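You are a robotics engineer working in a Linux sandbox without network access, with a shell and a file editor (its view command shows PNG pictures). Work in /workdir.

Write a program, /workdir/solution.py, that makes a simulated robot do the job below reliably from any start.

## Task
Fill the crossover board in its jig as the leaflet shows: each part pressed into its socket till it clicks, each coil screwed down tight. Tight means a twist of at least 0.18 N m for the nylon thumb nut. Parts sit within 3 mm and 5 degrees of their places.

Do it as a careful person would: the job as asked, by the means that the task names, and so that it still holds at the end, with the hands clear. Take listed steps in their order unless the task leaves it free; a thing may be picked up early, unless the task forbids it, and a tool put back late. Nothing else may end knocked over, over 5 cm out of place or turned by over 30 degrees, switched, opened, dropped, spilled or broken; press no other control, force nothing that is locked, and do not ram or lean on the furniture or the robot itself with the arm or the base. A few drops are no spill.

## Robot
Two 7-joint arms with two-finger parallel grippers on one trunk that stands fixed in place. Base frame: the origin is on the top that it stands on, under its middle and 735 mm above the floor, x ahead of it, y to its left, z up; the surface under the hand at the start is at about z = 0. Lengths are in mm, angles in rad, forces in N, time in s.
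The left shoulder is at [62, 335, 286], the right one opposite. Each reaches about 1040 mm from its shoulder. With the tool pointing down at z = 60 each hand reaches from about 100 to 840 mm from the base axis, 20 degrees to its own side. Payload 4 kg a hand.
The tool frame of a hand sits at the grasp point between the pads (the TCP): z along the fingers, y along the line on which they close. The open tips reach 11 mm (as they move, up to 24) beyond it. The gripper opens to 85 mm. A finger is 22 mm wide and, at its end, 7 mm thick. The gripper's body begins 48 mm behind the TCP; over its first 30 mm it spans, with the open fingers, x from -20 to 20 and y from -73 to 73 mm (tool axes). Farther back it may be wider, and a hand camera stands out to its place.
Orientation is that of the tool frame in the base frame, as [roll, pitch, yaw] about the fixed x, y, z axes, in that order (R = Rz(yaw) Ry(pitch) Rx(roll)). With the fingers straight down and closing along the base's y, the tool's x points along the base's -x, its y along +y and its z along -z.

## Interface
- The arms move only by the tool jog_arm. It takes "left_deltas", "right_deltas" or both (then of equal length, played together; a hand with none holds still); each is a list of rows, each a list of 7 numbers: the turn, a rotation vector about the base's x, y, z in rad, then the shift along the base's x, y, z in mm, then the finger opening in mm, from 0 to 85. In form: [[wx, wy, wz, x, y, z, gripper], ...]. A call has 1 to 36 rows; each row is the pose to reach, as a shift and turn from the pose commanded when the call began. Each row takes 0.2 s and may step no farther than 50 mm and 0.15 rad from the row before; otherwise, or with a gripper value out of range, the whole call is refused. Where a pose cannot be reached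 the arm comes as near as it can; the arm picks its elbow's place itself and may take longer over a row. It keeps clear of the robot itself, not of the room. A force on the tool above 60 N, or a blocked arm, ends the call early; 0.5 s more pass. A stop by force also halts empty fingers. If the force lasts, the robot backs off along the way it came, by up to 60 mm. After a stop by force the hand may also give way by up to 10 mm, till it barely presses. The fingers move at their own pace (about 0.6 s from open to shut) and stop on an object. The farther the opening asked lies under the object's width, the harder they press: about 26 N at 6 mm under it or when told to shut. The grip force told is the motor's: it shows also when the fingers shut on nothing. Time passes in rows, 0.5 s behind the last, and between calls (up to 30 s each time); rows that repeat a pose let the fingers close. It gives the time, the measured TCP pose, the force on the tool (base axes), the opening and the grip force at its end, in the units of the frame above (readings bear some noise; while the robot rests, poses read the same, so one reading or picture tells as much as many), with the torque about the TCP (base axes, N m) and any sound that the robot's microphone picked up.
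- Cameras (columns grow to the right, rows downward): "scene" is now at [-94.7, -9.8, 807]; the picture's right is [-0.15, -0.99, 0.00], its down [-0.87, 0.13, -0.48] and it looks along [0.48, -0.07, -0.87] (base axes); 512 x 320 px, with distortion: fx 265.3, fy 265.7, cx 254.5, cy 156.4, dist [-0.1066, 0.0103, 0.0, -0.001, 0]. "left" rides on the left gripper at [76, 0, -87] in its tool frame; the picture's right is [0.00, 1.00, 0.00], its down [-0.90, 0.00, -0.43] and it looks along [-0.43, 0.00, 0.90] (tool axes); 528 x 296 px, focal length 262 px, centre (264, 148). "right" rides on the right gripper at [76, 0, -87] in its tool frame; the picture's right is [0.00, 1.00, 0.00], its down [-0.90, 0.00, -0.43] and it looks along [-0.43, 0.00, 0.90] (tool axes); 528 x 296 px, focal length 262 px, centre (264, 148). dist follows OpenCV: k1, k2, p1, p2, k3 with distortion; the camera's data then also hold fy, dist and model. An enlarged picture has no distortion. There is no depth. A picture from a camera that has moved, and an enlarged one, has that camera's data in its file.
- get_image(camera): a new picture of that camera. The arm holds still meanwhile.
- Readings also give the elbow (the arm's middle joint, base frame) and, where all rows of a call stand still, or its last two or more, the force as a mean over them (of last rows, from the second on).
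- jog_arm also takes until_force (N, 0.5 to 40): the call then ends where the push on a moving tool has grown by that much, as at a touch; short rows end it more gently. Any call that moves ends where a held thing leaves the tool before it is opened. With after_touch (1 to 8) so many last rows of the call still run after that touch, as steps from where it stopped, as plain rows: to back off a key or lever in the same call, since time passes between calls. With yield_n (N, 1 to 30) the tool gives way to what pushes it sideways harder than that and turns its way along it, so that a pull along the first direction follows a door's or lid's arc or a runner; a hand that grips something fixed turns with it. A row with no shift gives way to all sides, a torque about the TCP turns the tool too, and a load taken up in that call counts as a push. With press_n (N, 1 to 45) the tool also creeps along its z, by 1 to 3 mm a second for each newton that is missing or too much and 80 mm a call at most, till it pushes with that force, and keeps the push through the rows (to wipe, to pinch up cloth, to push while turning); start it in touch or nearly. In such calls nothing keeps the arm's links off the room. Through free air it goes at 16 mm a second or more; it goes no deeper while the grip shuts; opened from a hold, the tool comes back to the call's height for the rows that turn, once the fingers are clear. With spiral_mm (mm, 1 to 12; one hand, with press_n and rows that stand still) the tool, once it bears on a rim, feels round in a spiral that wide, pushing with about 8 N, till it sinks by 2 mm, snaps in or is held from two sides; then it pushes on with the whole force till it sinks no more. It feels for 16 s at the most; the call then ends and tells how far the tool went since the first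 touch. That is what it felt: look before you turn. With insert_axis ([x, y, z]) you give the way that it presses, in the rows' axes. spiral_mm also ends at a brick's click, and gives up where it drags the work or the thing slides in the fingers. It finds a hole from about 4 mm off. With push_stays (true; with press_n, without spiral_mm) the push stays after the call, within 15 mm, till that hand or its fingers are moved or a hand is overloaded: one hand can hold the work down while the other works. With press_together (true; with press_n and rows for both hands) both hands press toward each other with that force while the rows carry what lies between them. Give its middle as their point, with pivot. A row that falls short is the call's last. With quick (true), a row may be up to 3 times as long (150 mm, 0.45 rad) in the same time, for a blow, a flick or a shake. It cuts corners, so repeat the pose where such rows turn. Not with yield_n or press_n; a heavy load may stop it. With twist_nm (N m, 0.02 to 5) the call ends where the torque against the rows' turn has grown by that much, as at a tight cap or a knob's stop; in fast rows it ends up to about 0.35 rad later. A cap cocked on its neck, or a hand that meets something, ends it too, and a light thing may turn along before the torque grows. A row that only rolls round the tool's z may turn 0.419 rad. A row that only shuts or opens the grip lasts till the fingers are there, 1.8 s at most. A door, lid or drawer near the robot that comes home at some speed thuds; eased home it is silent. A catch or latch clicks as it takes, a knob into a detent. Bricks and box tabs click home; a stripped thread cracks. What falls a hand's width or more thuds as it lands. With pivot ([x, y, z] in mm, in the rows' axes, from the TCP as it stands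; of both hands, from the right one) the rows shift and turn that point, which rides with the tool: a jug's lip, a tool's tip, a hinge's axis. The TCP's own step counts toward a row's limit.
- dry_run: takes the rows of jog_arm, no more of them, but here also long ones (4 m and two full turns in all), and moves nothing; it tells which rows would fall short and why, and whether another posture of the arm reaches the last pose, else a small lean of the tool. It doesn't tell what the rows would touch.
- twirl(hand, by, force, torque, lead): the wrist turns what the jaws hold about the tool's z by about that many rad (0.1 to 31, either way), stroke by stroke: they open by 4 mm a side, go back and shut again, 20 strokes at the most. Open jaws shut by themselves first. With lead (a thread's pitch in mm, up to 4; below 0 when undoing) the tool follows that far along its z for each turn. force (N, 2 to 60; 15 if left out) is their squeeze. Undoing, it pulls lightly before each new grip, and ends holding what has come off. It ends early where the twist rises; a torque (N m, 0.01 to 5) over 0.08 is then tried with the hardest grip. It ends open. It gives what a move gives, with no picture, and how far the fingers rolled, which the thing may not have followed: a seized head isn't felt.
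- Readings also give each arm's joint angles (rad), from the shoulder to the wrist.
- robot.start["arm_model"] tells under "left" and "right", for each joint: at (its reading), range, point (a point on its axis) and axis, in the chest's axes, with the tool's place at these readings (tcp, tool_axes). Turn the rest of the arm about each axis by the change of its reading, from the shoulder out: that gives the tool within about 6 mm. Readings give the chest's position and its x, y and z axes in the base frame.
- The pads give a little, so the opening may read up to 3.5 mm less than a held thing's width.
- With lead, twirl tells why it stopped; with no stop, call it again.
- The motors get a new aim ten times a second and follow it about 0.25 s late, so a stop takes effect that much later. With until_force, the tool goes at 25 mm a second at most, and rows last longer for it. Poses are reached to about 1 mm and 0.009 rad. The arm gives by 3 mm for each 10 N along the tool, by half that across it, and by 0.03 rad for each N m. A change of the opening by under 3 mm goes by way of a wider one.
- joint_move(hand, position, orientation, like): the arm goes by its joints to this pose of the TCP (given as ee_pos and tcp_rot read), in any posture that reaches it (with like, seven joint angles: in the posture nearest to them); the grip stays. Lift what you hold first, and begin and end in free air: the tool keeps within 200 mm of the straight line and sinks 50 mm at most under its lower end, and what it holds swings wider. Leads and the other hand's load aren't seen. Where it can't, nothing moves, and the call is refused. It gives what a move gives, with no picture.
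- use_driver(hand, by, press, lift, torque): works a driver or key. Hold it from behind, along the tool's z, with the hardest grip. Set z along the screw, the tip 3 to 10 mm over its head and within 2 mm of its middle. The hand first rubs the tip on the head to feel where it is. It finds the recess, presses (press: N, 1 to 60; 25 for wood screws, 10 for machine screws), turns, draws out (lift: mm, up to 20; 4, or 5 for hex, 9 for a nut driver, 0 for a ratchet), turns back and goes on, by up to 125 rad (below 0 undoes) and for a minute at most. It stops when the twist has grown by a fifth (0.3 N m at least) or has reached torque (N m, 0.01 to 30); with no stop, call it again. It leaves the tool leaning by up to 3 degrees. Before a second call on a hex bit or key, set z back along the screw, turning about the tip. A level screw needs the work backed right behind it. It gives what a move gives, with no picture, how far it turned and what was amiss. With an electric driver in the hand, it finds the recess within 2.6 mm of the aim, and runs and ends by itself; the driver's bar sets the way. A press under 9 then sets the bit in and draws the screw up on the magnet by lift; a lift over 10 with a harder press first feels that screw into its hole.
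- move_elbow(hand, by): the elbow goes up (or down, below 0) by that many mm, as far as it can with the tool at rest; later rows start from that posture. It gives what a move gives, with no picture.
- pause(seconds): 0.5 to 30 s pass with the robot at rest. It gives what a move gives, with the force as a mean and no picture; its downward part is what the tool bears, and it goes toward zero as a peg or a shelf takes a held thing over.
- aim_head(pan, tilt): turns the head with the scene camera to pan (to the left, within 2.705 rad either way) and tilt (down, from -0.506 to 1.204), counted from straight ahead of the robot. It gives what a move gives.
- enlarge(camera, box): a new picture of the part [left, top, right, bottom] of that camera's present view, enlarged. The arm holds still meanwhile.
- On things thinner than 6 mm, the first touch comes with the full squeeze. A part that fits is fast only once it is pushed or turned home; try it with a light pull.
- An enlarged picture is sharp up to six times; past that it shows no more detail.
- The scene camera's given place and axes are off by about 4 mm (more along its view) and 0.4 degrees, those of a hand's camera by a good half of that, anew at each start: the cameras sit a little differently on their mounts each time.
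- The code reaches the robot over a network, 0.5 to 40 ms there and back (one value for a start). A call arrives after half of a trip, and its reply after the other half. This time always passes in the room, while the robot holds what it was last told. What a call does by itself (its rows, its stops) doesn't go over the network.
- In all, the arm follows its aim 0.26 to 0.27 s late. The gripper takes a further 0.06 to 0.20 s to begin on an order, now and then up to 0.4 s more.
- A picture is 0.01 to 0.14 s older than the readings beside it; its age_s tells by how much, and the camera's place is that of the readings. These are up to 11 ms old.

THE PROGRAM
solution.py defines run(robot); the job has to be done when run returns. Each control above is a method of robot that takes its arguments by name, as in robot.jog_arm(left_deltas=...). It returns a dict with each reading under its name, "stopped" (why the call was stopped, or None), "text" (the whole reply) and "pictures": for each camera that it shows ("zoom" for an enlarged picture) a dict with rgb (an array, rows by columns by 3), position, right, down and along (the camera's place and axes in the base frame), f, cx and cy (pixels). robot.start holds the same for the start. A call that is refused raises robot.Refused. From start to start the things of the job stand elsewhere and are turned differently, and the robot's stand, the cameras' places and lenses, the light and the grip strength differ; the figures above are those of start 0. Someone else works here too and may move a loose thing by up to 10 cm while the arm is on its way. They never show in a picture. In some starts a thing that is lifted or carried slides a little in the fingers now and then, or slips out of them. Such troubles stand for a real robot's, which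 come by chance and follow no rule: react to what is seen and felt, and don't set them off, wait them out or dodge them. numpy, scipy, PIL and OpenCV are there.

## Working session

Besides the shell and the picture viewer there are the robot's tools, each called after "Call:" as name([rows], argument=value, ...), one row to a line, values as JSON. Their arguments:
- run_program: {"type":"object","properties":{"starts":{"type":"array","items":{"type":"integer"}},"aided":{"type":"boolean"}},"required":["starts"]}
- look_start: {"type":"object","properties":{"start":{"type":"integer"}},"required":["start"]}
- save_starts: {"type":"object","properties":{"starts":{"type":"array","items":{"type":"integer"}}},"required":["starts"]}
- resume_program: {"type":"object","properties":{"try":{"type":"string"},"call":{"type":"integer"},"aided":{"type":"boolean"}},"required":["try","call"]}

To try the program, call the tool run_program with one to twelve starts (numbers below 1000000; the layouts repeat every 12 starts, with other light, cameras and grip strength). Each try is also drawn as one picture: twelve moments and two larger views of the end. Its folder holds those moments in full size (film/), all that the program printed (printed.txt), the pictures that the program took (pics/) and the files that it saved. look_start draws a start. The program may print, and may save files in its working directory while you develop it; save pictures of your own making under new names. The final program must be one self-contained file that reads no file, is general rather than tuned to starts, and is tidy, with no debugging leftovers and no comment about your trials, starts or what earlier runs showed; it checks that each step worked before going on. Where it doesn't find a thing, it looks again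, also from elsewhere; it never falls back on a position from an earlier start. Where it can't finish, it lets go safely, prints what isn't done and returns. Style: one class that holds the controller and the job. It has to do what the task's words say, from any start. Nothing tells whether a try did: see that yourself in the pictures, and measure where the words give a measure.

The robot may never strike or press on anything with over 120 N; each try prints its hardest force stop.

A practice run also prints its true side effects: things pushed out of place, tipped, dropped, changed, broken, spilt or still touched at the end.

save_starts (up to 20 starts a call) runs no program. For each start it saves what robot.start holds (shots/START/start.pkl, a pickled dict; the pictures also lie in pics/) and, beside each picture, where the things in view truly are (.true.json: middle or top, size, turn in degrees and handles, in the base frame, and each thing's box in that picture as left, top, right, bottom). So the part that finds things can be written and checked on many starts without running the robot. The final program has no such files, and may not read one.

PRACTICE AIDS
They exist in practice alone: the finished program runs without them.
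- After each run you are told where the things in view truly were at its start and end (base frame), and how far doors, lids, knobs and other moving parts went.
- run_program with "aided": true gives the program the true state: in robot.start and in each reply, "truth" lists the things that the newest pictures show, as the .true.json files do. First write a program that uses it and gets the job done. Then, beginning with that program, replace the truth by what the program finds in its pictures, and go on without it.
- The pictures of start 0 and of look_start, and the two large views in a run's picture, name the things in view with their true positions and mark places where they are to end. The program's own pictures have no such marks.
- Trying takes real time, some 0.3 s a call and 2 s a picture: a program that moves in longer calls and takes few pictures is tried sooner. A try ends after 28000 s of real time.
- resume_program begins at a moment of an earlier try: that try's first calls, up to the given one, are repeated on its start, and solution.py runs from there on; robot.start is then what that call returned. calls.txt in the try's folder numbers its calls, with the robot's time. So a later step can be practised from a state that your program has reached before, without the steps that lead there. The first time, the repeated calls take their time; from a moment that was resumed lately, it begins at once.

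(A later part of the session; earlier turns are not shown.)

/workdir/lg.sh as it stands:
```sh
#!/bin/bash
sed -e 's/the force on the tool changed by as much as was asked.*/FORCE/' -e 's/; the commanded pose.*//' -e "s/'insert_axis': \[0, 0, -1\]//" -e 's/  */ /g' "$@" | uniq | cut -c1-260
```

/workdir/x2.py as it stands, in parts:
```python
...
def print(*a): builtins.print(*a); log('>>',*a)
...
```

```bash
cd /workdir; sed -n '234,256p' runs/016_start39/calls.txt | cut -c1-330; for s in 34 35 36 38 44; do echo $s; grep -A22 "pick thumb" runs/016_start$s/log.txt | grep -E "height|twirl|held thumb|twist" | bash lg.sh; done; cat runs/016_start39/printed.txt | tail -30 | cut -c1-300
```

```text
234 341.9 s jog_arm
235 342.9 s jog_arm
236 343.9 s jog_arm
237 346.4 s jog_arm
238 347.6 s jog_arm
239 348.5 s jog_arm
240 349.5 s jog_arm
241 350.4 s jog_arm
242 351.4 s jog_arm
243 359.8 s jog_arm
244 367.8 s jog_arm
245 375.8 s jog_arm
246 384.0 s jog_arm
247 392.8 s jog_arm
248 401.2 s jog_arm
249 409.4 s jog_arm
250 471.2 s twirl
251 543.6 s twirl
252 610.8 s twirl
253 686.5 s twirl
254 687.8 s jog_arm
255 688.9 s jog_arm
256 689.9 s pause
34
 held thumb nut q0.44 s25 c0.10 w56 1 vs prior (tool) [ 0.16 -0.04 -0.34] [-0.13 0.88 4.07] 
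 height d[-0.14 -0.07 6.13] r[-0.05 0.07 -0.44] [-0.3, -0.7, 0.6]
 367 #212 twirl left {'hand': 'left', 'by': 12, 'lead': 1.0, 'torque': 0.3} F[-0.1, 0.5, 0.4] p[372.0, -119.6, 63.5] op36.5 ['fingers rolled: 6.824', 'strokes: 4', 'stopped: the twist at the wrist rose to the torque asked for']
 height d[0.14 0.71 4.82] r[-0.26 -0.01 0.21] [0.1, -0.1, 0.5]
35
 held thumb nut q0.58 s32 c0.70 w56 1 vs prior (tool) [-0.39 0.08 -0.65] [ 0.09 0.59 -3.03] 
 height d[-0.2 0.23 5.82] r[-0.15 0.13 -0.25] [0.5, 0.0, 0.7]
 337 #188 twirl right {'hand': 'right', 'by': 12, 'lead': 1.0, 'torque': 0.3} F[-0.4, 0.1, -0.7] p[370.7, -220.4, 62.8] op35.3 ['fingers rolled: 7.348', 'strokes: 5', 'stopped: the twist at the wrist rose to the torque asked for']
 height d[-0.71 -1.4 6.31] r[ 0.14 -0.03 0.05] [-0.5, 0.5, 0.9]
36
 held thumb nut q0.47 s27 c0.34 w58 1 vs prior (tool) [-0.23 0.14 0.12] [ 0.16 0.37 -2.41] 
 height d[ 0.56 -0.33 5.34] r[-0.18 0.11 -0.39] [0.4, -0.9, -0.3]
 397 #214 twirl right {'hand': 'right', 'by': 12, 'lead': 1.0, 'torque': 0.3} F[0.3, -0.3, 0.1] p[372.3, -170.9, 62.0] op35.1 ['fingers rolled: 7.348', 'strokes: 5', 'stopped: the twist at the wrist rose to the torque asked for']
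38
 held thumb nut q0.47 s27 c0.28 w57 1 vs prior (tool) [-0.16 0.13 -0.24] [ 0.25 1.24 -20.95] 
 height d[0.21 0.45 5.58] r[-0.25 0.52 0.26] [-0.5, -1.6, -0.6]
 351 #192 twirl right {'hand': 'right', 'by': 12, 'lead': 1.0, 'torque': 0.3} F[-0.7, 0.7, -0.9] p[372.2, -120.4, 61.8] op36.6 ['fingers rolled: 7.435', 'strokes: 5', 'stopped: the twist at the wrist rose to the torque asked for']
 height d[-0.11 -0.36 7.34] r[ 0.3 -0.28 0.02] [0.0, -1.0, -0.1]
 height d[-0.76 -0.38 2.24] r[ 0.24 -0.17 0.02] [-0.4, 0.6, -0.1]
44
 held thumb nut q0.58 s32 c0.77 w56 1 vs prior (tool) [-0.13 0.1 0.03] [ 0.14 0.72 -6.29] 
 height d[-0.36 0.61 5.65] r[ 0.02 -0.46 0.18] [0.6, 0.3, 0.5]
 360 #188 twirl right {'hand': 'right', 'by': 12, 'lead': 1.0, 'torque': 0.3} F[-0.5, 0.3, 0.2] p[371.8, -170.3, 62.4] op35.9 ['fingers rolled: 7.348', 'strokes: 6', 'stopped: the twist at the wrist rose to the torque asked for']
Trouble at 131 s: the medium coil isn't where it was.
sim 1364.2 real 1657 cpu 168 MB 322
```

```bash
cd /workdir; cat > solution.py <<'EOF'
import numpy as np, cv2
def run(robot):
    s=robot.start
    print(s['right_ee_pos'],s['right_tcp_rot'],s['right_opening'],s['right_contact_force'],s['right_ft_torque'])
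    print(s['text'][:1500])
    r=robot.enlarge(camera='right',box=[200,140,330,213])
    t=r.get('truth'); t=t['things'] if isinstance(t,dict) else t
    for x in t:
        if 'nut' in str(x) or 'coil' in str(x): print(x)
    robot.get_image(camera='right')
EOF
head -3 runs/016_start39/calls.txt; ls runs | tail -3
```

```text
1 0.1 s dry_run
2 7.8 s jog_arm
3 9.6 s move_elbow
016_start38
016_start39
016_start44
```

Call:
resume_program(try="016_start39", call=249, aided=true)

```text
start 39: the program ran to its end; ended at 409 s after 2 calls; force stops 0; side effects: none; picture: runs/017_start39/film.png
truly, at the start (base frame, mm): large copper coil middle [91.0, -60.0, 12.0], turned 2.0 degrees; medium copper coil middle [-20.0, 125.0, 10.0], turned -125.0 degrees; small copper coil middle [360.0, 108.0, 9.0], turned -26.0 degrees; blue capacitor middle [440.0, 144.0, 10.0], turned -145.0 degrees; ceramic resistor middle [124.0, -160.0, 6.0], turned -70.0 degrees; yellow capacitor middle [147.0, -283.0, 9.0], turned -176.0 degrees; ceramic resistor middle [331.0, 339.0, 6.0], turned 116.0 degrees; ceramic resistor middle [310.0, -609.0, 6.0], turned 69.0 degrees; yellow capacitor middle [261.0, 127.0, 9.0], turned 115.0 degrees; blue capacitor middle [350.0, -352.0, 10.0], turned 166.0 degrees; green terminal block middle [368.0, -487.0, 7.0], turned -80.0 degrees; red capacitor middle [389.0, -103.0, 6.0], turned 149.0 degrees; plug-in fuse middle [446.0, -542.0, 5.0], turned -149.0 degrees; grey terminal block middle [104.0, -194.0, 7.0], turned -118.0 degrees; red capacitor middle [385.0, 169.0, 6.0], turned 178.0 degrees; grey terminal block middle [324.0, 243.0, 7.0], turned 111.0 degrees
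truly, at the end (base frame, mm): large copper coil middle [91.0, -60.0, 12.0], turned 2.0 degrees; medium copper coil middle [323.0, -170.0, 24.0], turned -171.0 degrees; small copper coil middle [360.0, 108.0, 9.0], turned -26.0 degrees; blue capacitor middle [440.0, 144.0, 10.0], turned -145.0 degrees; ceramic resistor middle [124.0, -160.0, 6.0], turned -70.0 degrees; yellow capacitor middle [147.0, -283.0, 9.0], turned -176.0 degrees; ceramic resistor middle [331.0, 339.0, 6.0], turned 116.0 degrees; yellow capacitor middle [261.0, 127.0, 9.0], turned 115.0 degrees; blue capacitor middle [350.0, -352.0, 10.0], turned 166.0 degrees; red capacitor middle [389.0, -103.0, 6.0], turned 149.0 degrees; grey terminal block middle [104.0, -194.0, 7.0], turned -118.0 degrees; red capacitor middle [385.0, 169.0, 6.0], turned 178.0 degrees; grey terminal block middle [324.0, 243.0, 7.0], turned 111.0 degrees; nylon thumb nut middle [69.0, -547.0, 7.0], turned 129.0 degrees; nylon thumb nut middle [322.0, -171.0, 42.0], turned -71.0 degrees; bare crossover board middle [275.0, -171.0, 23.0], turned -90.0 degrees
[322.6, -170.0, 63.2] [3.141, -0.002, -1.654] 31.9 [0.2, -0.1, 0.0] [0.02, 0.01, 0.04]
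time: 409.4
left_ee_pos: [224.3, 695.3, 299.9]
left_tcp_rot: [-3.14, -0.007, 1.147]
left_contact_force: [-0.4, -0.1, -0.3]
left_ft_torque: [-0.01, -0.02, 0.02]
left_opening: 85.1
left_gripper_force: 0.0
left_joint angles: [-0.471, 0.291, 0.901, 1.639, -0.234, 1.318, 0.262]
left_elbow: [167.0, 394.3, 687.3]
right_ee_pos: [322.6, -170.0, 63.2]
right_tcp_rot: [3.141, -0.002, -1.654]
right_contact_force: [0.2, -0.1, 0.0]
right_ft_torque: [0.02, 0.01, 0.04]
right_opening: 31.9
right_gripper_force: 0.1
right_joint angles: [1.047, 0.522, 0.67, 2.306, -0.677, 0.513, -1.487]
right_elbow: [173.1, -151.6, 650.1]
right joints allow a turn about the tool's z of: [2.094, -6.283]
chest position: [-0.1, -0.1, 285.8]
chest axes: [[1.0, 0.0, 0.0], [0.0, 1.0, 0.0], [0.0, 0.0, 1.0]]
head pan, tilt: [-0.101, 1.098]
{'name': 'large copper coil', 'centre': [91.0, -60.0, 12.0], 'size': [55.0, 55.0, 24.0], 'yaw': 2.0, 'tilt': 0, 'foot_top_z': [0.0, 24.0]}
{'name': 'medium copper coil', 'centre': [323.0, -170.0, 24.0], 'size': [45.0, 45.0, 20.0], 'yaw': -171.0, 'tilt': 0, 'foot_top_z': [14.0, 34.0]}
{'name': 'small copper coil', 'centre': [360.0, 108.0, 9.0], 'size': [35.0, 35.0, 17.0], 'yaw': -26.0, 'tilt': 0, 'foot_top_z': [0.0, 17.0]}
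```

```bash
cd /workdir; ls runs/017_start39 runs/017_start39/pics; cat > solution.py <<'EOF'
import numpy as np, cv2
def show(r):
    print(r['time'],r['right_ee_pos'],r['right_tcp_rot'],r['right_opening'],r['right_contact_force'],r['right_ft_torque'],r['right_gripper_force'],[x for x in r['text'].split('\n') if x and not x.startswith(('left','right','time','chest','head','truth','stops so far'))])
def nut(robot):
    r=robot.enlarge(camera='right',box=[200,140,330,213])
    r=robot.get_image(camera='right')
    t=r.get('truth'); t=t['things'] if isinstance(t,dict) else t
    for x in t:
        if 'nut' in str(x): print(x)
def run(robot):
    for k in range(5):
        r=robot.twirl(hand='right',by=4,lead=1.0,torque=0.3); show(r); nut(robot)
        if 'rose to the torque' in r['text']: break
EOF
```

```text
runs/017_start39:
calls.txt
film
film.png
pics
printed.txt
solution.py

runs/017_start39/pics:
285_zoom.json
285_zoom.png
286_right.json
286_right.png
```

Call:
resume_program(try="016_start39", call=249, aided=true)

```text
start 39: the program ran to its end; ended at 480 s after 9 calls; force stops 0; side effects: none; picture: runs/018_start39/film.png
truly, at the start (base frame, mm): large copper coil middle [91.0, -60.0, 12.0], turned 2.0 degrees; medium copper coil middle [-20.0, 125.0, 10.0], turned -125.0 degrees; small copper coil middle [360.0, 108.0, 9.0], turned -26.0 degrees; blue capacitor middle [440.0, 144.0, 10.0], turned -145.0 degrees; ceramic resistor middle [124.0, -160.0, 6.0], turned -70.0 degrees; yellow capacitor middle [147.0, -283.0, 9.0], turned -176.0 degrees; ceramic resistor middle [331.0, 339.0, 6.0], turned 116.0 degrees; ceramic resistor middle [310.0, -609.0, 6.0], turned 69.0 degrees; yellow capacitor middle [261.0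, 127.0, 9.0], turned 115.0 degrees; blue capacitor middle [350.0, -352.0, 10.0], turned 166.0 degrees; green terminal block middle [368.0, -487.0, 7.0], turned -80.0 degrees; red capacitor middle [389.0, -103.0, 6.0], turned 149.0 degrees; plug-in fuse middle [446.0, -542.0, 5.0], turned -149.0 degrees; grey terminal block middle [104.0, -194.0, 7.0], turned -118.0 degrees; red capacitor middle [385.0, 169.0, 6.0], turned 178.0 degrees; grey terminal block middle [324.0, 243.0, 7.0], turned 111.0 degrees
truly, at the end (base frame, mm): large copper coil middle [91.0, -60.0, 12.0], turned 2.0 degrees; medium copper coil middle [322.0, -170.0, 24.0], turned -171.0 degrees; small copper coil middle [360.0, 108.0, 9.0], turned -26.0 degrees; blue capacitor middle [440.0, 144.0, 10.0], turned -145.0 degrees; ceramic resistor middle [124.0, -160.0, 6.0], turned -70.0 degrees; yellow capacitor middle [147.0, -283.0, 9.0], turned -176.0 degrees; ceramic resistor middle [331.0, 339.0, 6.0], turned 116.0 degrees; yellow capacitor middle [261.0, 127.0, 9.0], turned 115.0 degrees; blue capacitor middle [350.0, -352.0, 10.0], turned 166.0 degrees; green terminal block middle [368.0, -487.0, 7.0], turned -80.0 degrees; red capacitor middle [389.0, -103.0, 6.0], turned 149.0 degrees; grey terminal block middle [104.0, -194.0, 7.0], turned -118.0 degrees; red capacitor middle [385.0, 169.0, 6.0], turned 178.0 degrees; grey terminal block middle [324.0, 243.0, 7.0], turned 111.0 degrees; nylon thumb nut middle [436.0, -470.0, 7.0], turned 13.0 degrees; nylon thumb nut middle [69.0, -547.0, 7.0], turned 129.0 degrees
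429.6 [321.9, -170.6, 62.7] [3.136, -0.003, -2.492] 36.1 [-0.8, -0.2, 0.0] [-0.01, 0.0, 0.0] 0.0 ['fingers rolled: 3.997', 'strokes: 3']
{'name': 'nylon thumb nut', 'centre': [69.0, -547.0, 7.0], 'size': [24.0, 24.0, 14.0], 'yaw': 129.0, 'tilt': 0, 'foot_top_z': [0.0, 14.0]}
{'name': 'nylon thumb nut', 'centre': [322.0, -170.0, 41.0], 'size': [24.0, 24.0, 14.0], 'yaw': 59.0, 'tilt': 0, 'foot_top_z': [34.0, 48.0]}
457.9 [321.2, -170.4, 61.9] [3.135, 0.0, 3.133] 36.7 [-0.1, -0.5, -0.2] [0.01, -0.01, -0.01] 0.0 ['fingers rolled: 3.997', 'strokes: 3']
{'name': 'nylon thumb nut', 'centre': [69.0, -547.0, 7.0], 'size': [24.0, 24.0, 14.0], 'yaw': 129.0, 'tilt': 0, 'foot_top_z': [0.0, 14.0]}
{'name': 'nylon thumb nut', 'centre': [322.0, -170.0, 41.0], 'size': [24.0, 24.0, 14.0], 'yaw': -171.0, 'tilt': 0, 'foot_top_z': [34.0, 48.0]}
480.3 [321.0, -170.1, 61.6] [-3.135, 0.003, -0.705] 35.8 [-0.5, -0.2, 0.7] [0.03, -0.01, 0.01] 0.0 ['fingers rolled: 0.663', 'strokes: 2', 'stopped: the twist at the wrist rose to the torque asked for']
{'name': 'nylon thumb nut', 'centre': [69.0, -547.0, 7.0], 'size': [24.0, 24.0, 14.0], 'yaw': 129.0, 'tilt': 0, 'foot_top_z': [0.0, 14.0]}
{'name': 'nylon thumb nut', 'centre': [322.0, -171.0, 41.0], 'size': [24.0, 24.0, 14.0], 'yaw': -171.0, 'tilt': 0, 'foot_top_z': [34.0, 48.0]}
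```

```bash
cd /workdir; sed -i 's/by=4,/by=12,/; s/range(5)/range(2)/' solution.py
```

```text
(no output)
```

Call:
resume_program(try="016_start39", call=249, aided=true)

```text
start 39: the program ran to its end; ended at 549 s after 6 calls; force stops 0; side effects: none; picture: runs/019_start39/film.png
truly, at the start (base frame, mm): large copper coil middle [91.0, -60.0, 12.0], turned 2.0 degrees; medium copper coil middle [-20.0, 125.0, 10.0], turned -125.0 degrees; small copper coil middle [360.0, 108.0, 9.0], turned -26.0 degrees; blue capacitor middle [440.0, 144.0, 10.0], turned -145.0 degrees; ceramic resistor middle [124.0, -160.0, 6.0], turned -70.0 degrees; yellow capacitor middle [147.0, -283.0, 9.0], turned -176.0 degrees; ceramic resistor middle [331.0, 339.0, 6.0], turned 116.0 degrees; ceramic resistor middle [310.0, -609.0, 6.0], turned 69.0 degrees; yellow capacitor middle [261.0, 127.0, 9.0], turned 115.0 degrees; blue capacitor middle [350.0, -352.0, 10.0], turned 166.0 degrees; green terminal block middle [368.0, -487.0, 7.0], turned -80.0 degrees; red capacitor middle [389.0, -103.0, 6.0], turned 149.0 degrees; plug-in fuse middle [446.0, -542.0, 5.0], turned -149.0 degrees; grey terminal block middle [104.0, -194.0, 7.0], turned -118.0 degrees; red capacitor middle [385.0, 169.0, 6.0], turned 178.0 degrees; grey terminal block middle [324.0, 243.0, 7.0], turned 111.0 degrees
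truly, at the end (base frame, mm): large copper coil middle [91.0, -60.0, 12.0], turned 2.0 degrees; medium copper coil middle [322.0, -170.0, 24.0], turned -171.0 degrees; small copper coil middle [360.0, 108.0, 9.0], turned -26.0 degrees; blue capacitor middle [440.0, 144.0, 10.0], turned -145.0 degrees; ceramic resistor middle [124.0, -160.0, 6.0], turned -70.0 degrees; yellow capacitor middle [147.0, -283.0, 9.0], turned -176.0 degrees; ceramic resistor middle [331.0, 339.0, 6.0], turned 116.0 degrees; yellow capacitor middle [261.0, 127.0, 9.0], turned 115.0 degrees; blue capacitor middle [350.0, -352.0, 10.0], turned 166.0 degrees; green terminal block middle [368.0, -487.0, 7.0], turned -80.0 degrees; red capacitor middle [389.0, -103.0, 6.0], turned 149.0 degrees; plug-in fuse middle [446.0, -542.0, 5.0], turned -149.0 degrees; grey terminal block middle [104.0, -194.0, 7.0], turned -118.0 degrees; red capacitor middle [385.0, 169.0, 6.0], turned 178.0 degrees; grey terminal block middle [324.0, 243.0, 7.0], turned 111.0 degrees; nylon thumb nut middle [436.0, -470.0, 7.0], turned 13.0 degrees
471.2 [322.1, -170.7, 62.8] [3.133, -0.002, -1.079] 36.9 [-0.8, -0.2, 0.0] [-0.01, 0.0, 0.0] 0.0 ['fingers rolled: 12.008', 'strokes: 6']
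{'name': 'nylon thumb nut', 'centre': [69.0, -547.0, 7.0], 'size': [24.0, 24.0, 14.0], 'yaw': 129.0, 'tilt': 0, 'foot_top_z': [0.0, 14.0]}
{'name': 'nylon thumb nut', 'centre': [322.0, -171.0, 41.0], 'size': [24.0, 24.0, 14.0], 'yaw': -172.0, 'tilt': 0, 'foot_top_z': [34.0, 48.0]}
548.8 [321.4, -170.4, 63.6] [3.138, 0.016, 0.349] 36.9 [-0.1, -0.5, -0.2] [0.01, -0.01, -0.01] 0.0 ['fingers rolled: 7.505', 'strokes: 10']
{'name': 'nylon thumb nut', 'centre': [69.0, -547.0, 7.0], 'size': [24.0, 24.0, 14.0], 'yaw': 129.0, 'tilt': 0, 'foot_top_z': [0.0, 14.0]}
{'name': 'nylon thumb nut', 'centre': [322.0, -170.0, 41.0], 'size': [24.0, 24.0, 14.0], 'yaw': -176.0, 'tilt': 0, 'foot_top_z': [34.0, 48.0]}
```

```bash
cd /workdir; cat > solution.py <<'EOF'
import numpy as np, cv2
def show(r):
    print(r['time'],r['right_ee_pos'],r['right_tcp_rot'][2],r['right_opening'],r['right_contact_force'],r['right_ft_torque'],r['right_gripper_force'],[x[:90] for x in r['text'].split('\n') if x and not x.startswith(('left','right','time','chest','head','truth','stops so far'))])
def nut(robot):
    r=robot.get_image(camera='right')
    t=r.get('truth'); t=t['things'] if isinstance(t,dict) else t
    for x in t:
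        if 'nut' in str(x) and x['centre'][2]>20: print(x['centre'],x['yaw'])
def rows(a,z,op): return [[0,0,float(-t),0,0,float(h),o] for t,h,o in zip(a,z,op)]
def run(robot):
    # back 4.4, on 4.4
    a=np.r_[np.linspace(0,-4.4,15)[1:],np.linspace(-4.4,0,12),0]; z=np.r_[np.zeros(14),np.linspace(0,-.7,12),-.7]
    r=robot.jog_arm(right_deltas=rows(a,z,[32]*14+[15]*12+[32]),twist_nm=0.15); show(r); nut(robot)
    a=np.r_[np.linspace(0,-4.4,15)[1:],-4.4]
    r=robot.jog_arm(right_deltas=rows(a,0*a,[32]*14+[0])); show(r)
    a=np.linspace(0,4.3,30)[1:]
    r=robot.jog_arm(right_deltas=rows(a,-a/6.28,[0]*29),twist_nm=0.08); show(r); nut(robot)
    for k in range(10):
        r=robot.jog_arm(right_deltas=rows([.02,.04,.04,.04],[0]*4,[0]*4)); show(r)
        if abs(r['right_ft_torque'][2])>0.42: break
    nut(robot)
    show(robot.pause(seconds=2))
    r=robot.jog_arm(right_deltas=rows([0,0],[0,0],[32]*2)); show(r); nut(robot)
EOF
```

```text
(no output)
```

Call:
resume_program(try="016_start39", call=249, aided=true)

```text
start 39: the program ran to its end; ended at 445 s after 19 calls; force stops 0; side effects: none; picture: runs/020_start39/film.png
truly, at the start (base frame, mm): large copper coil middle [91.0, -60.0, 12.0], turned 2.0 degrees; medium copper coil middle [-20.0, 125.0, 10.0], turned -125.0 degrees; small copper coil middle [360.0, 108.0, 9.0], turned -26.0 degrees; blue capacitor middle [440.0, 144.0, 10.0], turned -145.0 degrees; ceramic resistor middle [124.0, -160.0, 6.0], turned -70.0 degrees; yellow capacitor middle [147.0, -283.0, 9.0], turned -176.0 degrees; ceramic resistor middle [331.0, 339.0, 6.0], turned 116.0 degrees; ceramic resistor middle [310.0, -609.0, 6.0], turned 69.0 degrees; yellow capacitor middle [261.0, 127.0,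 9.0], turned 115.0 degrees; blue capacitor middle [350.0, -352.0, 10.0], turned 166.0 degrees; green terminal block middle [368.0, -487.0, 7.0], turned -80.0 degrees; red capacitor middle [389.0, -103.0, 6.0], turned 149.0 degrees; plug-in fuse middle [446.0, -542.0, 5.0], turned -149.0 degrees; grey terminal block middle [104.0, -194.0, 7.0], turned -118.0 degrees; red capacitor middle [385.0, 169.0, 6.0], turned 178.0 degrees; grey terminal block middle [324.0, 243.0, 7.0], turned 111.0 degrees
truly, at the end (base frame, mm): large copper coil middle [91.0, -60.0, 12.0], turned 2.0 degrees; medium copper coil middle [322.0, -170.0, 24.0], turned -171.0 degrees; small copper coil middle [360.0, 108.0, 9.0], turned -26.0 degrees; blue capacitor middle [440.0, 144.0, 10.0], turned -145.0 degrees; ceramic resistor middle [124.0, -160.0, 6.0], turned -70.0 degrees; yellow capacitor middle [147.0, -283.0, 9.0], turned -176.0 degrees; ceramic resistor middle [331.0, 339.0, 6.0], turned 116.0 degrees; yellow capacitor middle [261.0, 127.0, 9.0], turned 115.0 degrees; blue capacitor middle [350.0, -352.0, 10.0], turned 166.0 degrees; green terminal block middle [368.0, -487.0, 7.0], turned -80.0 degrees; red capacitor middle [389.0, -103.0, 6.0], turned 149.0 degrees; grey terminal block middle [104.0, -194.0, 7.0], turned -118.0 degrees; red capacitor middle [385.0, 169.0, 6.0], turned 178.0 degrees; grey terminal block middle [324.0, 243.0, 7.0], turned 111.0 degrees; nylon thumb nut middle [436.0, -470.0, 7.0], turned 13.0 degrees; nylon thumb nut middle [69.0, -547.0, 7.0], turned 129.0 degrees
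418.1 [322.2, -170.5, 62.8] -1.654 31.4 [0.4, -0.6, -0.1] [-0.01, -0.01, 0.01] 0.0 []
[322.0, -170.0, 41.0] 39.0
422.7 [322.6, -170.6, 62.9] 2.751 23.6 [-0.3, -2.0, 0.5] [0.09, 0.03, -0.04] 20.7 []
427.9 [322.0, -170.3, 62.4] -0.504 23.6 [-0.6, -0.6, 0.3] [0.04, 0.02, -0.12] 20.7 ['stopped in row 24 (right hand): the torque grew by the amount asked; the commanded pose is']
[322.0, -171.0, 41.0] -146.0
429.3 [322.0, -170.3, 62.4] -0.539 23.6 [0.7, 0.3, 0.2] [0.09, -0.02, 0.08] 20.9 []
430.6 [321.9, -170.3, 62.4] -0.58 23.6 [1.1, -0.1, 0.7] [-0.07, -0.02, 0.09] 21.0 []
432.0 [321.9, -170.3, 62.4] -0.62 23.6 [-0.5, 0.3, 0.4] [-0.01, 0.07, 0.03] 20.6 []
433.3 [322.0, -170.3, 62.4] -0.663 23.6 [-0.1, -0.6, 0.9] [0.13, -0.12, -0.01] 20.8 []
434.7 [322.0, -170.3, 62.3] -0.696 23.6 [-0.5, -0.2, 1.4] [0.03, 0.02, -0.01] 20.7 []
436.1 [321.8, -170.2, 62.3] -0.738 23.9 [1.0, 0.5, 0.1] [-0.04, -0.01, 0.08] 20.4 []
437.4 [322.0, -170.3, 62.4] -0.78 23.9 [0.0, -0.2, 1.7] [0.04, -0.05, 0.02] 20.8 []
438.8 [322.1, -170.4, 62.4] -0.819 23.9 [0.6, -0.1, -0.2] [-0.02, -0.03, 0.05] 21.4 []
440.3 [321.8, -170.2, 62.4] -0.857 23.4 [1.3, -1.2, 0.2] [0.02, 0.0, 0.14] 21.1 []
441.7 [321.7, -170.1, 62.4] -0.897 23.4 [0.4, 0.1, 0.1] [-0.06, 0.02, 0.19] 20.8 []
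[322.0, -171.0, 41.0] -157.0
444.2 [321.8, -170.1, 62.3] -0.899 23.4 [0.3, -0.3, 2.0] [-0.07, 0.08, 0.03] 20.1 []
445.4 [321.8, -170.1, 62.3] -0.899 31.5 [0.8, 0.2, -0.6] [0.03, -0.02, -0.02] 0.0 []
[322.0, -171.0, 41.0] -157.0
```

```bash
cd /workdir; python - <<'EOF'
s=open('solution.py').read()
s=s[:s.index("    a=np.r_[np.linspace(0,-4.4,15)[1:],-4.4]")]+'''    for tq in (0.09,0.14,0.18,0.22,0.26,0.3):
        r=robot.twirl(hand='right',by=4 if tq<0.1 else 1.5,lead=1.0,torque=tq); print(tq); show(r); nut(robot)
    r=robot.twirl(hand='right',by=1.5,lead=1.0,torque=0.3,force=50); show(r); nut(robot)
'''
open('solution.py','w').write(s)
EOF
```

```text
(no output)
```

Call:
resume_program(try="016_start39", call=249, aided=true)

```text
start 39: the program ran to its end; ended at 511 s after 16 calls; force stops 0; side effects: none; picture: runs/021_start39/film.png
truly, at the start (base frame, mm): large copper coil middle [91.0, -60.0, 12.0], turned 2.0 degrees; medium copper coil middle [-20.0, 125.0, 10.0], turned -125.0 degrees; small copper coil middle [360.0, 108.0, 9.0], turned -26.0 degrees; blue capacitor middle [440.0, 144.0, 10.0], turned -145.0 degrees; ceramic resistor middle [124.0, -160.0, 6.0], turned -70.0 degrees; yellow capacitor middle [147.0, -283.0, 9.0], turned -176.0 degrees; ceramic resistor middle [331.0, 339.0, 6.0], turned 116.0 degrees; ceramic resistor middle [310.0, -609.0, 6.0], turned 69.0 degrees; yellow capacitor middle [261.0, 127.0, 9.0], turned 115.0 degrees; blue capacitor middle [350.0, -352.0, 10.0], turned 166.0 degrees; green terminal block middle [368.0, -487.0, 7.0], turned -80.0 degrees; red capacitor middle [389.0, -103.0, 6.0], turned 149.0 degrees; plug-in fuse middle [446.0, -542.0, 5.0], turned -149.0 degrees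; grey terminal block middle [104.0, -194.0, 7.0], turned -118.0 degrees; red capacitor middle [385.0, 169.0, 6.0], turned 178.0 degrees; grey terminal block middle [324.0, 243.0, 7.0], turned 111.0 degrees
truly, at the end (base frame, mm): large copper coil middle [91.0, -60.0, 12.0], turned 2.0 degrees; medium copper coil middle [322.0, -170.0, 24.0], turned -171.0 degrees; small copper coil middle [360.0, 108.0, 9.0], turned -26.0 degrees; blue capacitor middle [440.0, 144.0, 10.0], turned -145.0 degrees; ceramic resistor middle [124.0, -160.0, 6.0], turned -70.0 degrees; yellow capacitor middle [147.0, -283.0, 9.0], turned -176.0 degrees; ceramic resistor middle [331.0, 339.0, 6.0], turned 116.0 degrees; yellow capacitor middle [261.0, 127.0, 9.0], turned 115.0 degrees; blue capacitor middle [350.0, -352.0, 10.0], turned 166.0 degrees; red capacitor middle [389.0, -103.0, 6.0], turned 149.0 degrees; grey terminal block middle [104.0, -194.0, 7.0], turned -118.0 degrees; red capacitor middle [385.0, 169.0, 6.0], turned 178.0 degrees; grey terminal block middle [324.0, 243.0, 7.0], turned 111.0 degrees; nylon thumb nut middle [69.0, -547.0, 7.0], turned 129.0 degrees; nylon thumb nut middle [322.0, -170.0, 41.0], turned -172.0 degrees; bare crossover board middle [275.0, -170.0, 23.0], turned -90.0 degrees
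418.1 [322.2, -170.5, 62.8] -1.654 31.4 [0.4, -0.6, -0.1] [-0.01, -0.01, 0.01] 0.0 []
[322.0, -170.0, 41.0] 39.0
0.09
444.7 [321.7, -170.1, 62.3] -0.761 35.6 [-1.3, -0.2, 0.0] [0.01, 0.02, -0.02] 0.1 ['fingers rolled: 2.845', 'strokes: 4', 'stopped: the twist at the wrist rose to the torque asked for']
[322.0, -170.0, 41.0] -149.0
0.14
456.0 [321.6, -170.0, 62.2] -0.846 35.6 [1.1, 0.2, -0.4] [0.03, 0.01, -0.02] 0.1 ['fingers rolled: 0.017', 'strokes: 2', 'stopped: the twist at the wrist rose to the torque asked for']
[322.0, -170.0, 41.0] -154.0
0.18
467.2 [321.8, -169.9, 62.2] -0.965 35.6 [0.2, 0.0, 0.5] [-0.01, 0.03, -0.01] 0.1 ['fingers rolled: 0.017', 'strokes: 2', 'stopped: the twist at the wrist rose to the torque asked for']
[322.0, -170.0, 41.0] -161.0
0.22
478.7 [321.9, -169.9, 62.1] -1.081 35.6 [0.6, -0.8, 0.4] [0.03, -0.05, -0.02] 0.1 ['fingers rolled: 0.017', 'strokes: 2', 'stopped: the twist at the wrist rose to the torque asked for']
[322.0, -170.0, 41.0] -168.0
0.26
490.2 [322.0, -170.1, 62.1] -1.199 35.6 [-0.8, -0.3, 0.1] [-0.01, 0.0, 0.01] 0.0 ['fingers rolled: 0.017', 'strokes: 2', 'stopped: the twist at the wrist rose to the torque asked for']
[322.0, -170.0, 41.0] -170.0
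0.3
498.9 [322.7, -169.8, 61.6] -2.696 35.6 [0.1, 0.5, 0.7] [-0.03, 0.03, 0.03] 0.1 ['fingers rolled: 1.501', 'strokes: 2']
[322.0, -170.0, 41.0] -171.0
511.2 [322.7, -170.0, 61.5] -2.808 35.6 [-0.1, 0.8, -0.1] [0.01, 0.0, 0.01] 0.1 ['fingers rolled: 0.017', 'strokes: 2', 'stopped: the twist at the wrist rose to the torque asked for']
[322.0, -170.0, 41.0] -172.0
```

```bash
cd /workdir; cat src/20_fit.py; grep -n keyed src/*.py | cut -c1-80
```

```text
# ---------------------------------------------------------------- fitting shapes to pictures

EDGE, TUBE, PIN, MARK = range(4)


def project(view, points):
    local = (points - view.T[:3, 3]) @ view.T[:3, :3]
    return view.centre + view.f * local[..., :2] / np.maximum(local[..., 2:], 1)


def on_level(view, pixels, z):
    """Where the rays through these pixels meet the height z."""
    flat = (np.asarray(pixels, float) - view.centre) / view.f
    ray = np.concatenate([flat, np.ones_like(flat[..., :1])], -1) @ view.T[:3, :3].T
    return view.T[:3, 3] + ray * (z - view.T[2, 3]) / np.minimum(ray[..., 2:], -1e-3)


def in_picture(view, pixels, border=2):
    return ((pixels >= border) & (pixels < np.array(view.rgb.shape[1::-1]) - 1 - border)).all(-1)


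def sample(image, pixels):
    """The image's values at a two-dimensional array of pixels."""
    return cv2.remap(image, pixels.astype(np.float32), None, cv2.INTER_LINEAR, borderMode=cv2.BORDER_REPLICATE)


@lru_cache(maxsize=None)
def edges_of(name):
    """Points along a part's edges: place, direction, the two faces' normals, rounding and sort."""
    kind, rows = KINDS[name], []
    half, bevel = kind.half, 0.3 if kind.bore else 0.8

    def along(length):
        return np.linspace(1.5 - length, length - 1.5, max(4, int(length * 0.7)))

    if kind.is_round:
        rims, dish = (NUT_RIMS, NUT_DISH) if name == "thumb nut" else (((half[0], half[2]), (half[0], -half[2])), 0)
        for angle, end in product(np.arange(36) * 10 * DEG, (1, -1)):
            out, way = turn(2, angle) @ X, turn(2, angle) @ Y
            radius, height = rims[end < 0]
            rows.append((out * (radius - bevel) + Z * (height - end * bevel), way, out, end * Z, bevel, EDGE))
            if kind.bore and round(angle / DEG) % 20 == 0:
                rows.append((out * kind.bore / 2 + end * Z * (half[2] - dish), way, end * Z, end * Z, 0, MARK))
        if kind.colour != "coil":
            rows += [(z * Z, side * Z, 0 * Z, 0 * Z, half[0], TUBE) for z in along(half[2]) for side in (1, -1) if z > rims[1][1]]
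    else:
        for i, a, b in product(range(3), (1, -1), (1, -1)):
            way, n1, n2 = np.roll(np.eye(3), -i, 0) * [[1], [a], [b]]
            rows += [((n1 + n2) * (half - bevel) + way * t, way, n1, n2, bevel, EDGE) for t in along(half[i])]
    if kind.pitch:
        rows += [(side * kind.pitch / 2 * X - (half[2] + d) * Z, Z, 0 * Z, 0 * Z, 0, PIN)
                 for side in (1, -1) for d in np.linspace(1.2, 5.2, 6)]
    if kind.keyed:
        for x, (out, way), side, t in product((5.4, -5.4), ((X, Z), (Z, X)), (3, -3), (1.4, -1.4)):
            rows.append((np.array([x, half[1], -0.5]) + side * out + t * way, way, Y, Y, 0, MARK))
    point, way, n1, n2, radius, sort = map(np.array, zip(*rows))
    return Record(point=point, way=way, n1=n1, n2=n2, radius=radius, sort=sort)


def outline(name, T, view, blinds=()):
    """A part's edges at one or many poses: places, pixels, outward normals in the picture and weights."""
    e, kind = edges_of(name), KINDS[name]
    R = T[..., :3, :3]
    eye = (view.T[:3, 3] - T[..., None, :3, 3]) @ R
    sight = unit(eye - e.point)
    facing = (sight * e.n1).sum(-1), (sight * e.n2).sum(-1)
    front, back = np.maximum(*facing), np.minimum(*facing)
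    out = unit(np.cross(e.way, sight))
    out *= np.where((out * (e.n1 + e.n2)).sum(-1) < 0, -1, 1)[..., None]
    crease = (back > 0) & (e.sort == EDGE)
    local = e.point + e.radius[:, None] * np.where(crease[..., None], unit(e.n1 + e.n2), out)
    weight = np.where(crease, 0.4 * np.clip(back * 8, 0, 1), front > 0)
    weight = np.where(e.sort == MARK, np.clip(front * 4 - 0.8, 0, 1), weight)
    steep = np.abs((sight * e.way).sum(-1)) > 0.95
    weight = np.where((e.sort == TUBE) | (e.sort == PIN), ~steep, weight)
    pins = e.sort == PIN
    weight[..., pins] *= ~hidden(part_solids(name)[:1], local[..., pins, :], eye, 0.6)
    points = placed(T, local) if T.ndim == 2 else local @ np.swapaxes(R, -1, -2) + T[:, None, :3, 3]
    pixels = project(view, points)
    way = project(view, points + e.way @ np.swapaxes(R, -1, -2)) - pixels
    normal = unit(way[..., ::-1] * [1, -1])
    outward = project(view, points + out @ np.swapaxes(R, -1, -2)) - pixels
    normal *= np.where((normal * outward).sum(-1) < 0, -1, 1)[..., None]
    weight *= in_picture(view, pixels) & ~hidden(blinds, points, view.T[:3, 3], 0.7)
    rim = ((e.sort == EDGE) & ~crease) | (e.sort == TUBE)
    return Record(points=points, pixels=pixels, normal=normal, weight=weight, rim=rim, pins=pins, kind=kind)


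def edge_tensor(view):
    """The colour gradient's structure tensor, in units of the picture's faint edges."""
    if view.tensor is None:
        image = cv2.GaussianBlur(np.sqrt(view.rgb.astype(np.float32) + 6), (0, 0), 0.9)
        gx, gy = cv2.Sobel(image, cv2.CV_32F, 1, 0) / 8, cv2.Sobel(image, cv2.CV_32F, 0, 1) / 8
        tensor = np.dstack([(gx * gx).sum(-1), (gx * gy).sum(-1), (gy * gy).sum(-1)])
        grain = np.sqrt(np.median(tensor[..., 0] + tensor[..., 2]))
        view.tensor = tensor / max(0.16, 3 * grain) ** 2
    return view.tensor


def edge_strength(tensor, normal):
    """How strong an edge with this normal is."""
    c, s = normal[..., 0], normal[..., 1]
    across = tensor[..., 0] * c * c + 2 * tensor[..., 1] * c * s + tensor[..., 2] * s * s
    along = tensor[..., 0] + tensor[..., 2] - across
    return np.maximum(np.sqrt(np.maximum(across, 0)) - 0.8 * np.sqrt(np.maximum(along, 0)), 0)


def pixels_per_mm(view, point):
    return view.f / max((point - view.T[:3, 3]) @ view.T[:3, 2], 1)


def rough_fits(name, views, poses, shifts, slack, count):
    """The best of these poses, each at the best of the shifts, by edges within the slack and by colour."""
    centre, total = poses[:, :3, 3].mean(0), 0
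    bins = turn(2, np.arange(12) * 15 * DEG)[:, :2, 0]
    for view in views:
        scale = pixels_per_mm(view, centre)
        size = 2 * int(slack * scale) + 1
        strength = [edge_strength(edge_tensor(view), normal).astype(np.float32) for normal in bins]
        maps = [cv2.blur(cv2.dilate(s / (s + 1), np.ones((size, size))), (size, size)) - 0.4 for s in strength]
        colour = colour_map(view, KINDS[name].colour)
        maps = np.pad(np.array(maps + [0.5 * (colour - 0.5)], np.float32), ((0, 0), (1, 1), (1, 1)))
        _, height, width = maps.shape
        move = np.rint(project(view, centre + shifts) - project(view, centre)).astype(np.int32)
        scores = []
        for some in np.array_split(poses, 1 + len(poses) * len(shifts) // 12000):
            o = outline(name, some, view, view.blinds if len(poses) < 200 else ())
            order = np.argsort(-o.weight, 1, kind="stable")[:, :(o.weight > 0).sum(1).max():1 + (len(poses) > 500)]
            pixels, normal = (np.take_along_axis(a, order[..., None], 1) for a in (o.pixels, o.normal))
            weight, rim = (np.take_along_axis(a, order, 1) for a in (o.weight, o.rim))
            layer = np.rint(np.arctan2(normal[..., 1], normal[..., 0]) / (15 * DEG)).astype(np.int32) % 12
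            score = 0
            for at, layers, weights in ((pixels, layer, weight),
                                        ((pixels - normal * (slack + 1) * scale)[:, ::2], 12, (weight * rim)[:, ::2] * 2)):
                at = np.rint(at).astype(np.int32) + 1
                u = np.clip(at[..., 0, None] + move[:, 0], 0, width - 1)
                v = np.clip(at[..., 1, None] + move[:, 1], 0, height - 1)
                found = maps.ravel()[(np.asarray(layers)[..., None] * height + v) * width + u]
                score = score + (weights[:, None].astype(np.float32) @ found)[:, 0]
            scores.append(score)
        total = total + np.vstack(scores)
    best, fits = total.argmax(1), []
    for k in np.argsort(-total.max(1)):
        T = shifted(poses[k], shifts[best[k]])
        if all(gap(T, other)[0] > 2 * slack or gap(T, other)[1] > 14 * DEG for other in fits):
            fits.append(T)
        if len(fits) == count:
            break
    return fits


def fine_fit(name, views, T, prior, reaches=(2.5, 2, 1.5, 1.2, 0.9, 0.6, 0.5, 0.4)):
    """Pull a pose onto the edges in the views. The prior is a pose and a 6 x 6 stiffness (shift, turn)."""
    home, stiffness = prior
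    for reach in reaches:
        A = stiffness + np.diag([0.1] * 3 + [10] * 3)
        b = stiffness @ np.r_[home[:3, 3] - T[:3, 3], spin_of(home[:3, :3] @ T[:3, :3].T)]
        for view in views:
            o, scale = outline(name, T, view, view.blinds), pixels_per_mm(view, T[:3, 3])
            use = o.weight > 0
            if use.sum() < 4:
                continue
            span = np.where(o.pins[use], max(reach, 1.5), max(reach, 1.5 / scale))[:, None]
            steps = span * np.linspace(-1, 1, 41)
            normal = o.normal[use, None]
            strength = edge_strength(sample(edge_tensor(view), o.pixels[use, None] + normal * steps[..., None] * scale), normal)
            peaks = (strength[:, 1:-1] >= strength[:, :-2]) & (strength[:, 1:-1] > strength[:, 2:])
            merit = peaks * np.sqrt(strength[:, 1:-1]) * (1 - 0.7 * (steps / span)[:, 1:-1] ** 2)
            k, rows = merit.argmax(1) + 1, np.arange(len(steps))
            blurred = np.minimum(strength, 3)
            offset = np.where(o.pins[use], (blurred * steps).sum(1) / (blurred.sum(1) + 1e-6), steps[rows, k])
            found = np.where(o.pins[use], strength.max(1), strength[rows, k] * (merit.max(1) > 0))
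            weight = o.weight[use] * found / (found + 1) / (1 + (offset / (0.5 * span[:, 0])) ** 2) / 0.3 ** 2
            points = o.points[use]
            way = np.stack([((project(view, points + d) - o.pixels[use]) * normal[:, 0]).sum(-1) for d in np.eye(3)], -1)
            J = np.hstack([way, np.cross(points - T[:3, 3], way)]) / scale
            A, b = A + J.T @ (J * weight[:, None]), b + J.T @ (weight * offset)
        step = np.linalg.solve(A, b)
        T = pose(T[:3, 3] + step[:3], spin(step[3:]) @ T[:3, :3])
    return T


def judge(name, views, T):
    """How well a pose explains the views: a score to compare poses, and shares that edges and colour bear out."""
    score, weight, rims, colours, pins = 0, 1, [], [], []
    for view in views:
        o, scale = outline(name, T, view, view.blinds), pixels_per_mm(view, T[:3, 3])
        normal = o.normal[:, None]
        steps = np.where(o.pins, 0.9, 0.3)[:, None, None] * np.linspace(-1, 1, 7)[:, None] * scale
        strength = edge_strength(sample(edge_tensor(view), o.pixels[:, None] + normal * steps), normal).max(1)
        strength = strength / (strength + 1)
        colour = sample(colour_map(view, o.kind.colour), o.pixels[:, None] + normal * scale * np.array([[-1.2], [1.5]]))
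        score += o.weight @ (strength - 0.35 + 0.4 * o.rim * (colour[:, 0] - colour[:, 1] - 0.3))
        weight, seen = weight + o.weight.sum(), o.weight > 0
        rims += list(strength[seen & o.rim])
        colours += list(colour[seen & o.rim, 0])
        pins += list(strength[seen & o.pins])
    share = [np.sum(v) / max(len(v), least) for v, least in ((rims, 10), (colours, 10), (pins, 1))]
    return Record(name=name, T=T, score=score, quality=score / weight, edges=share[0], colour=share[1], pins=share[2], seen=weight)


def stiffness_of(R, shift, angle):
    """Stiffness for a prior with these spreads (mm, degrees) along and about the axes R."""
    K = np.zeros((6, 6))
    K[:3, :3] = R / np.square(shift) @ R.T
    K[3:, 3:] = R / np.square(np.multiply(angle, DEG)) @ R.T
    return K


def lying_fit(name, views, T, reaches=(2.5, 2, 1.5, 1.2, 0.9, 0.6, 0.5, 0.4)):
    """A fine fit that keeps the height and the tilt; a round part may roll."""
    R = T[:3, :3]
    stiffness = stiffness_of(np.eye(3), (20, 20, 0.03), (0.05, 0.05, 20))
    if KINDS[name].is_round and abs(R[2, 2]) < 0.5:
        stiffness[3:, 3:] = stiffness_of(axes(Z, R[:, 2]), (1, 1, 1), (30, 0.05, 20))[3:, 3:]
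    return fine_fit(name, views, T, (T, stiffness), reaches)


def grid_of(reach, step, heights=(0,)):
    ticks = np.arange(-reach, reach + step / 2, step)
    return np.array(list(product(ticks, ticks, heights)), float)


def window(view, point, radius, scale):
    """The piece of a view round a point, at about so many pixels to the mm."""
    zoom, middle = min(1.0, scale / pixels_per_mm(view, point)), project(view, point)
    reach, size = radius * pixels_per_mm(view, point), np.array(view.rgb.shape[1::-1])
    (left, top), (right, bottom) = np.clip(middle - reach, 0, size - 24).astype(int), np.clip(middle + reach, 24, size).astype(int)
    centre = (view.centre - (left, top) + 0.5) * zoom - 0.5

    def cut(image):
        return cv2.resize(image[top:bottom, left:right], None, fx=zoom, fy=zoom, interpolation=cv2.INTER_AREA)

    piece = new_view(cut(view.rgb), view.f * zoom, centre, view.T, view.blinds)
    colour_map(view, "white")
    piece.colours = {name: cut(mask) for name, mask in view.colours.items()}
    return piece
src/00_head.py:26:def kind_of_part(colour, size, pitch=0.0, bore=0.0, is_round=F
src/00_head.py:27:    return Record(colour=colour, half=np.array(size) / 2, pitc
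src/00_head.py:40:    "grey terminal block": kind_of_part("grey", (21, 14, 17), 
src/00_head.py:41:    "green terminal block": kind_of_part("green", (21, 14, 17)
src/20_fit.py:54:    if kind.keyed:
src/28_parts.py:24:    lying = np.vstack([yaws @ side, yaws @ side.T]) if kind.k
src/28_parts.py:25:    return [lying, yaws[:60 if kind.keyed else 30] @ side @ s
src/28_parts.py:118:    if kind.keyed or kind.is_round and kind.pitch:
src/28_parts.py:119:        turned = best_of(judge(name, views, fit.T @ pose(R=t
src/28_parts.py:120:        fit = fitted(turned.T) if turned.score > fit.score +
src/54_plan.py:36:        turns = turn(2, np.arange(0, 360, 15 if kind.bore else
```

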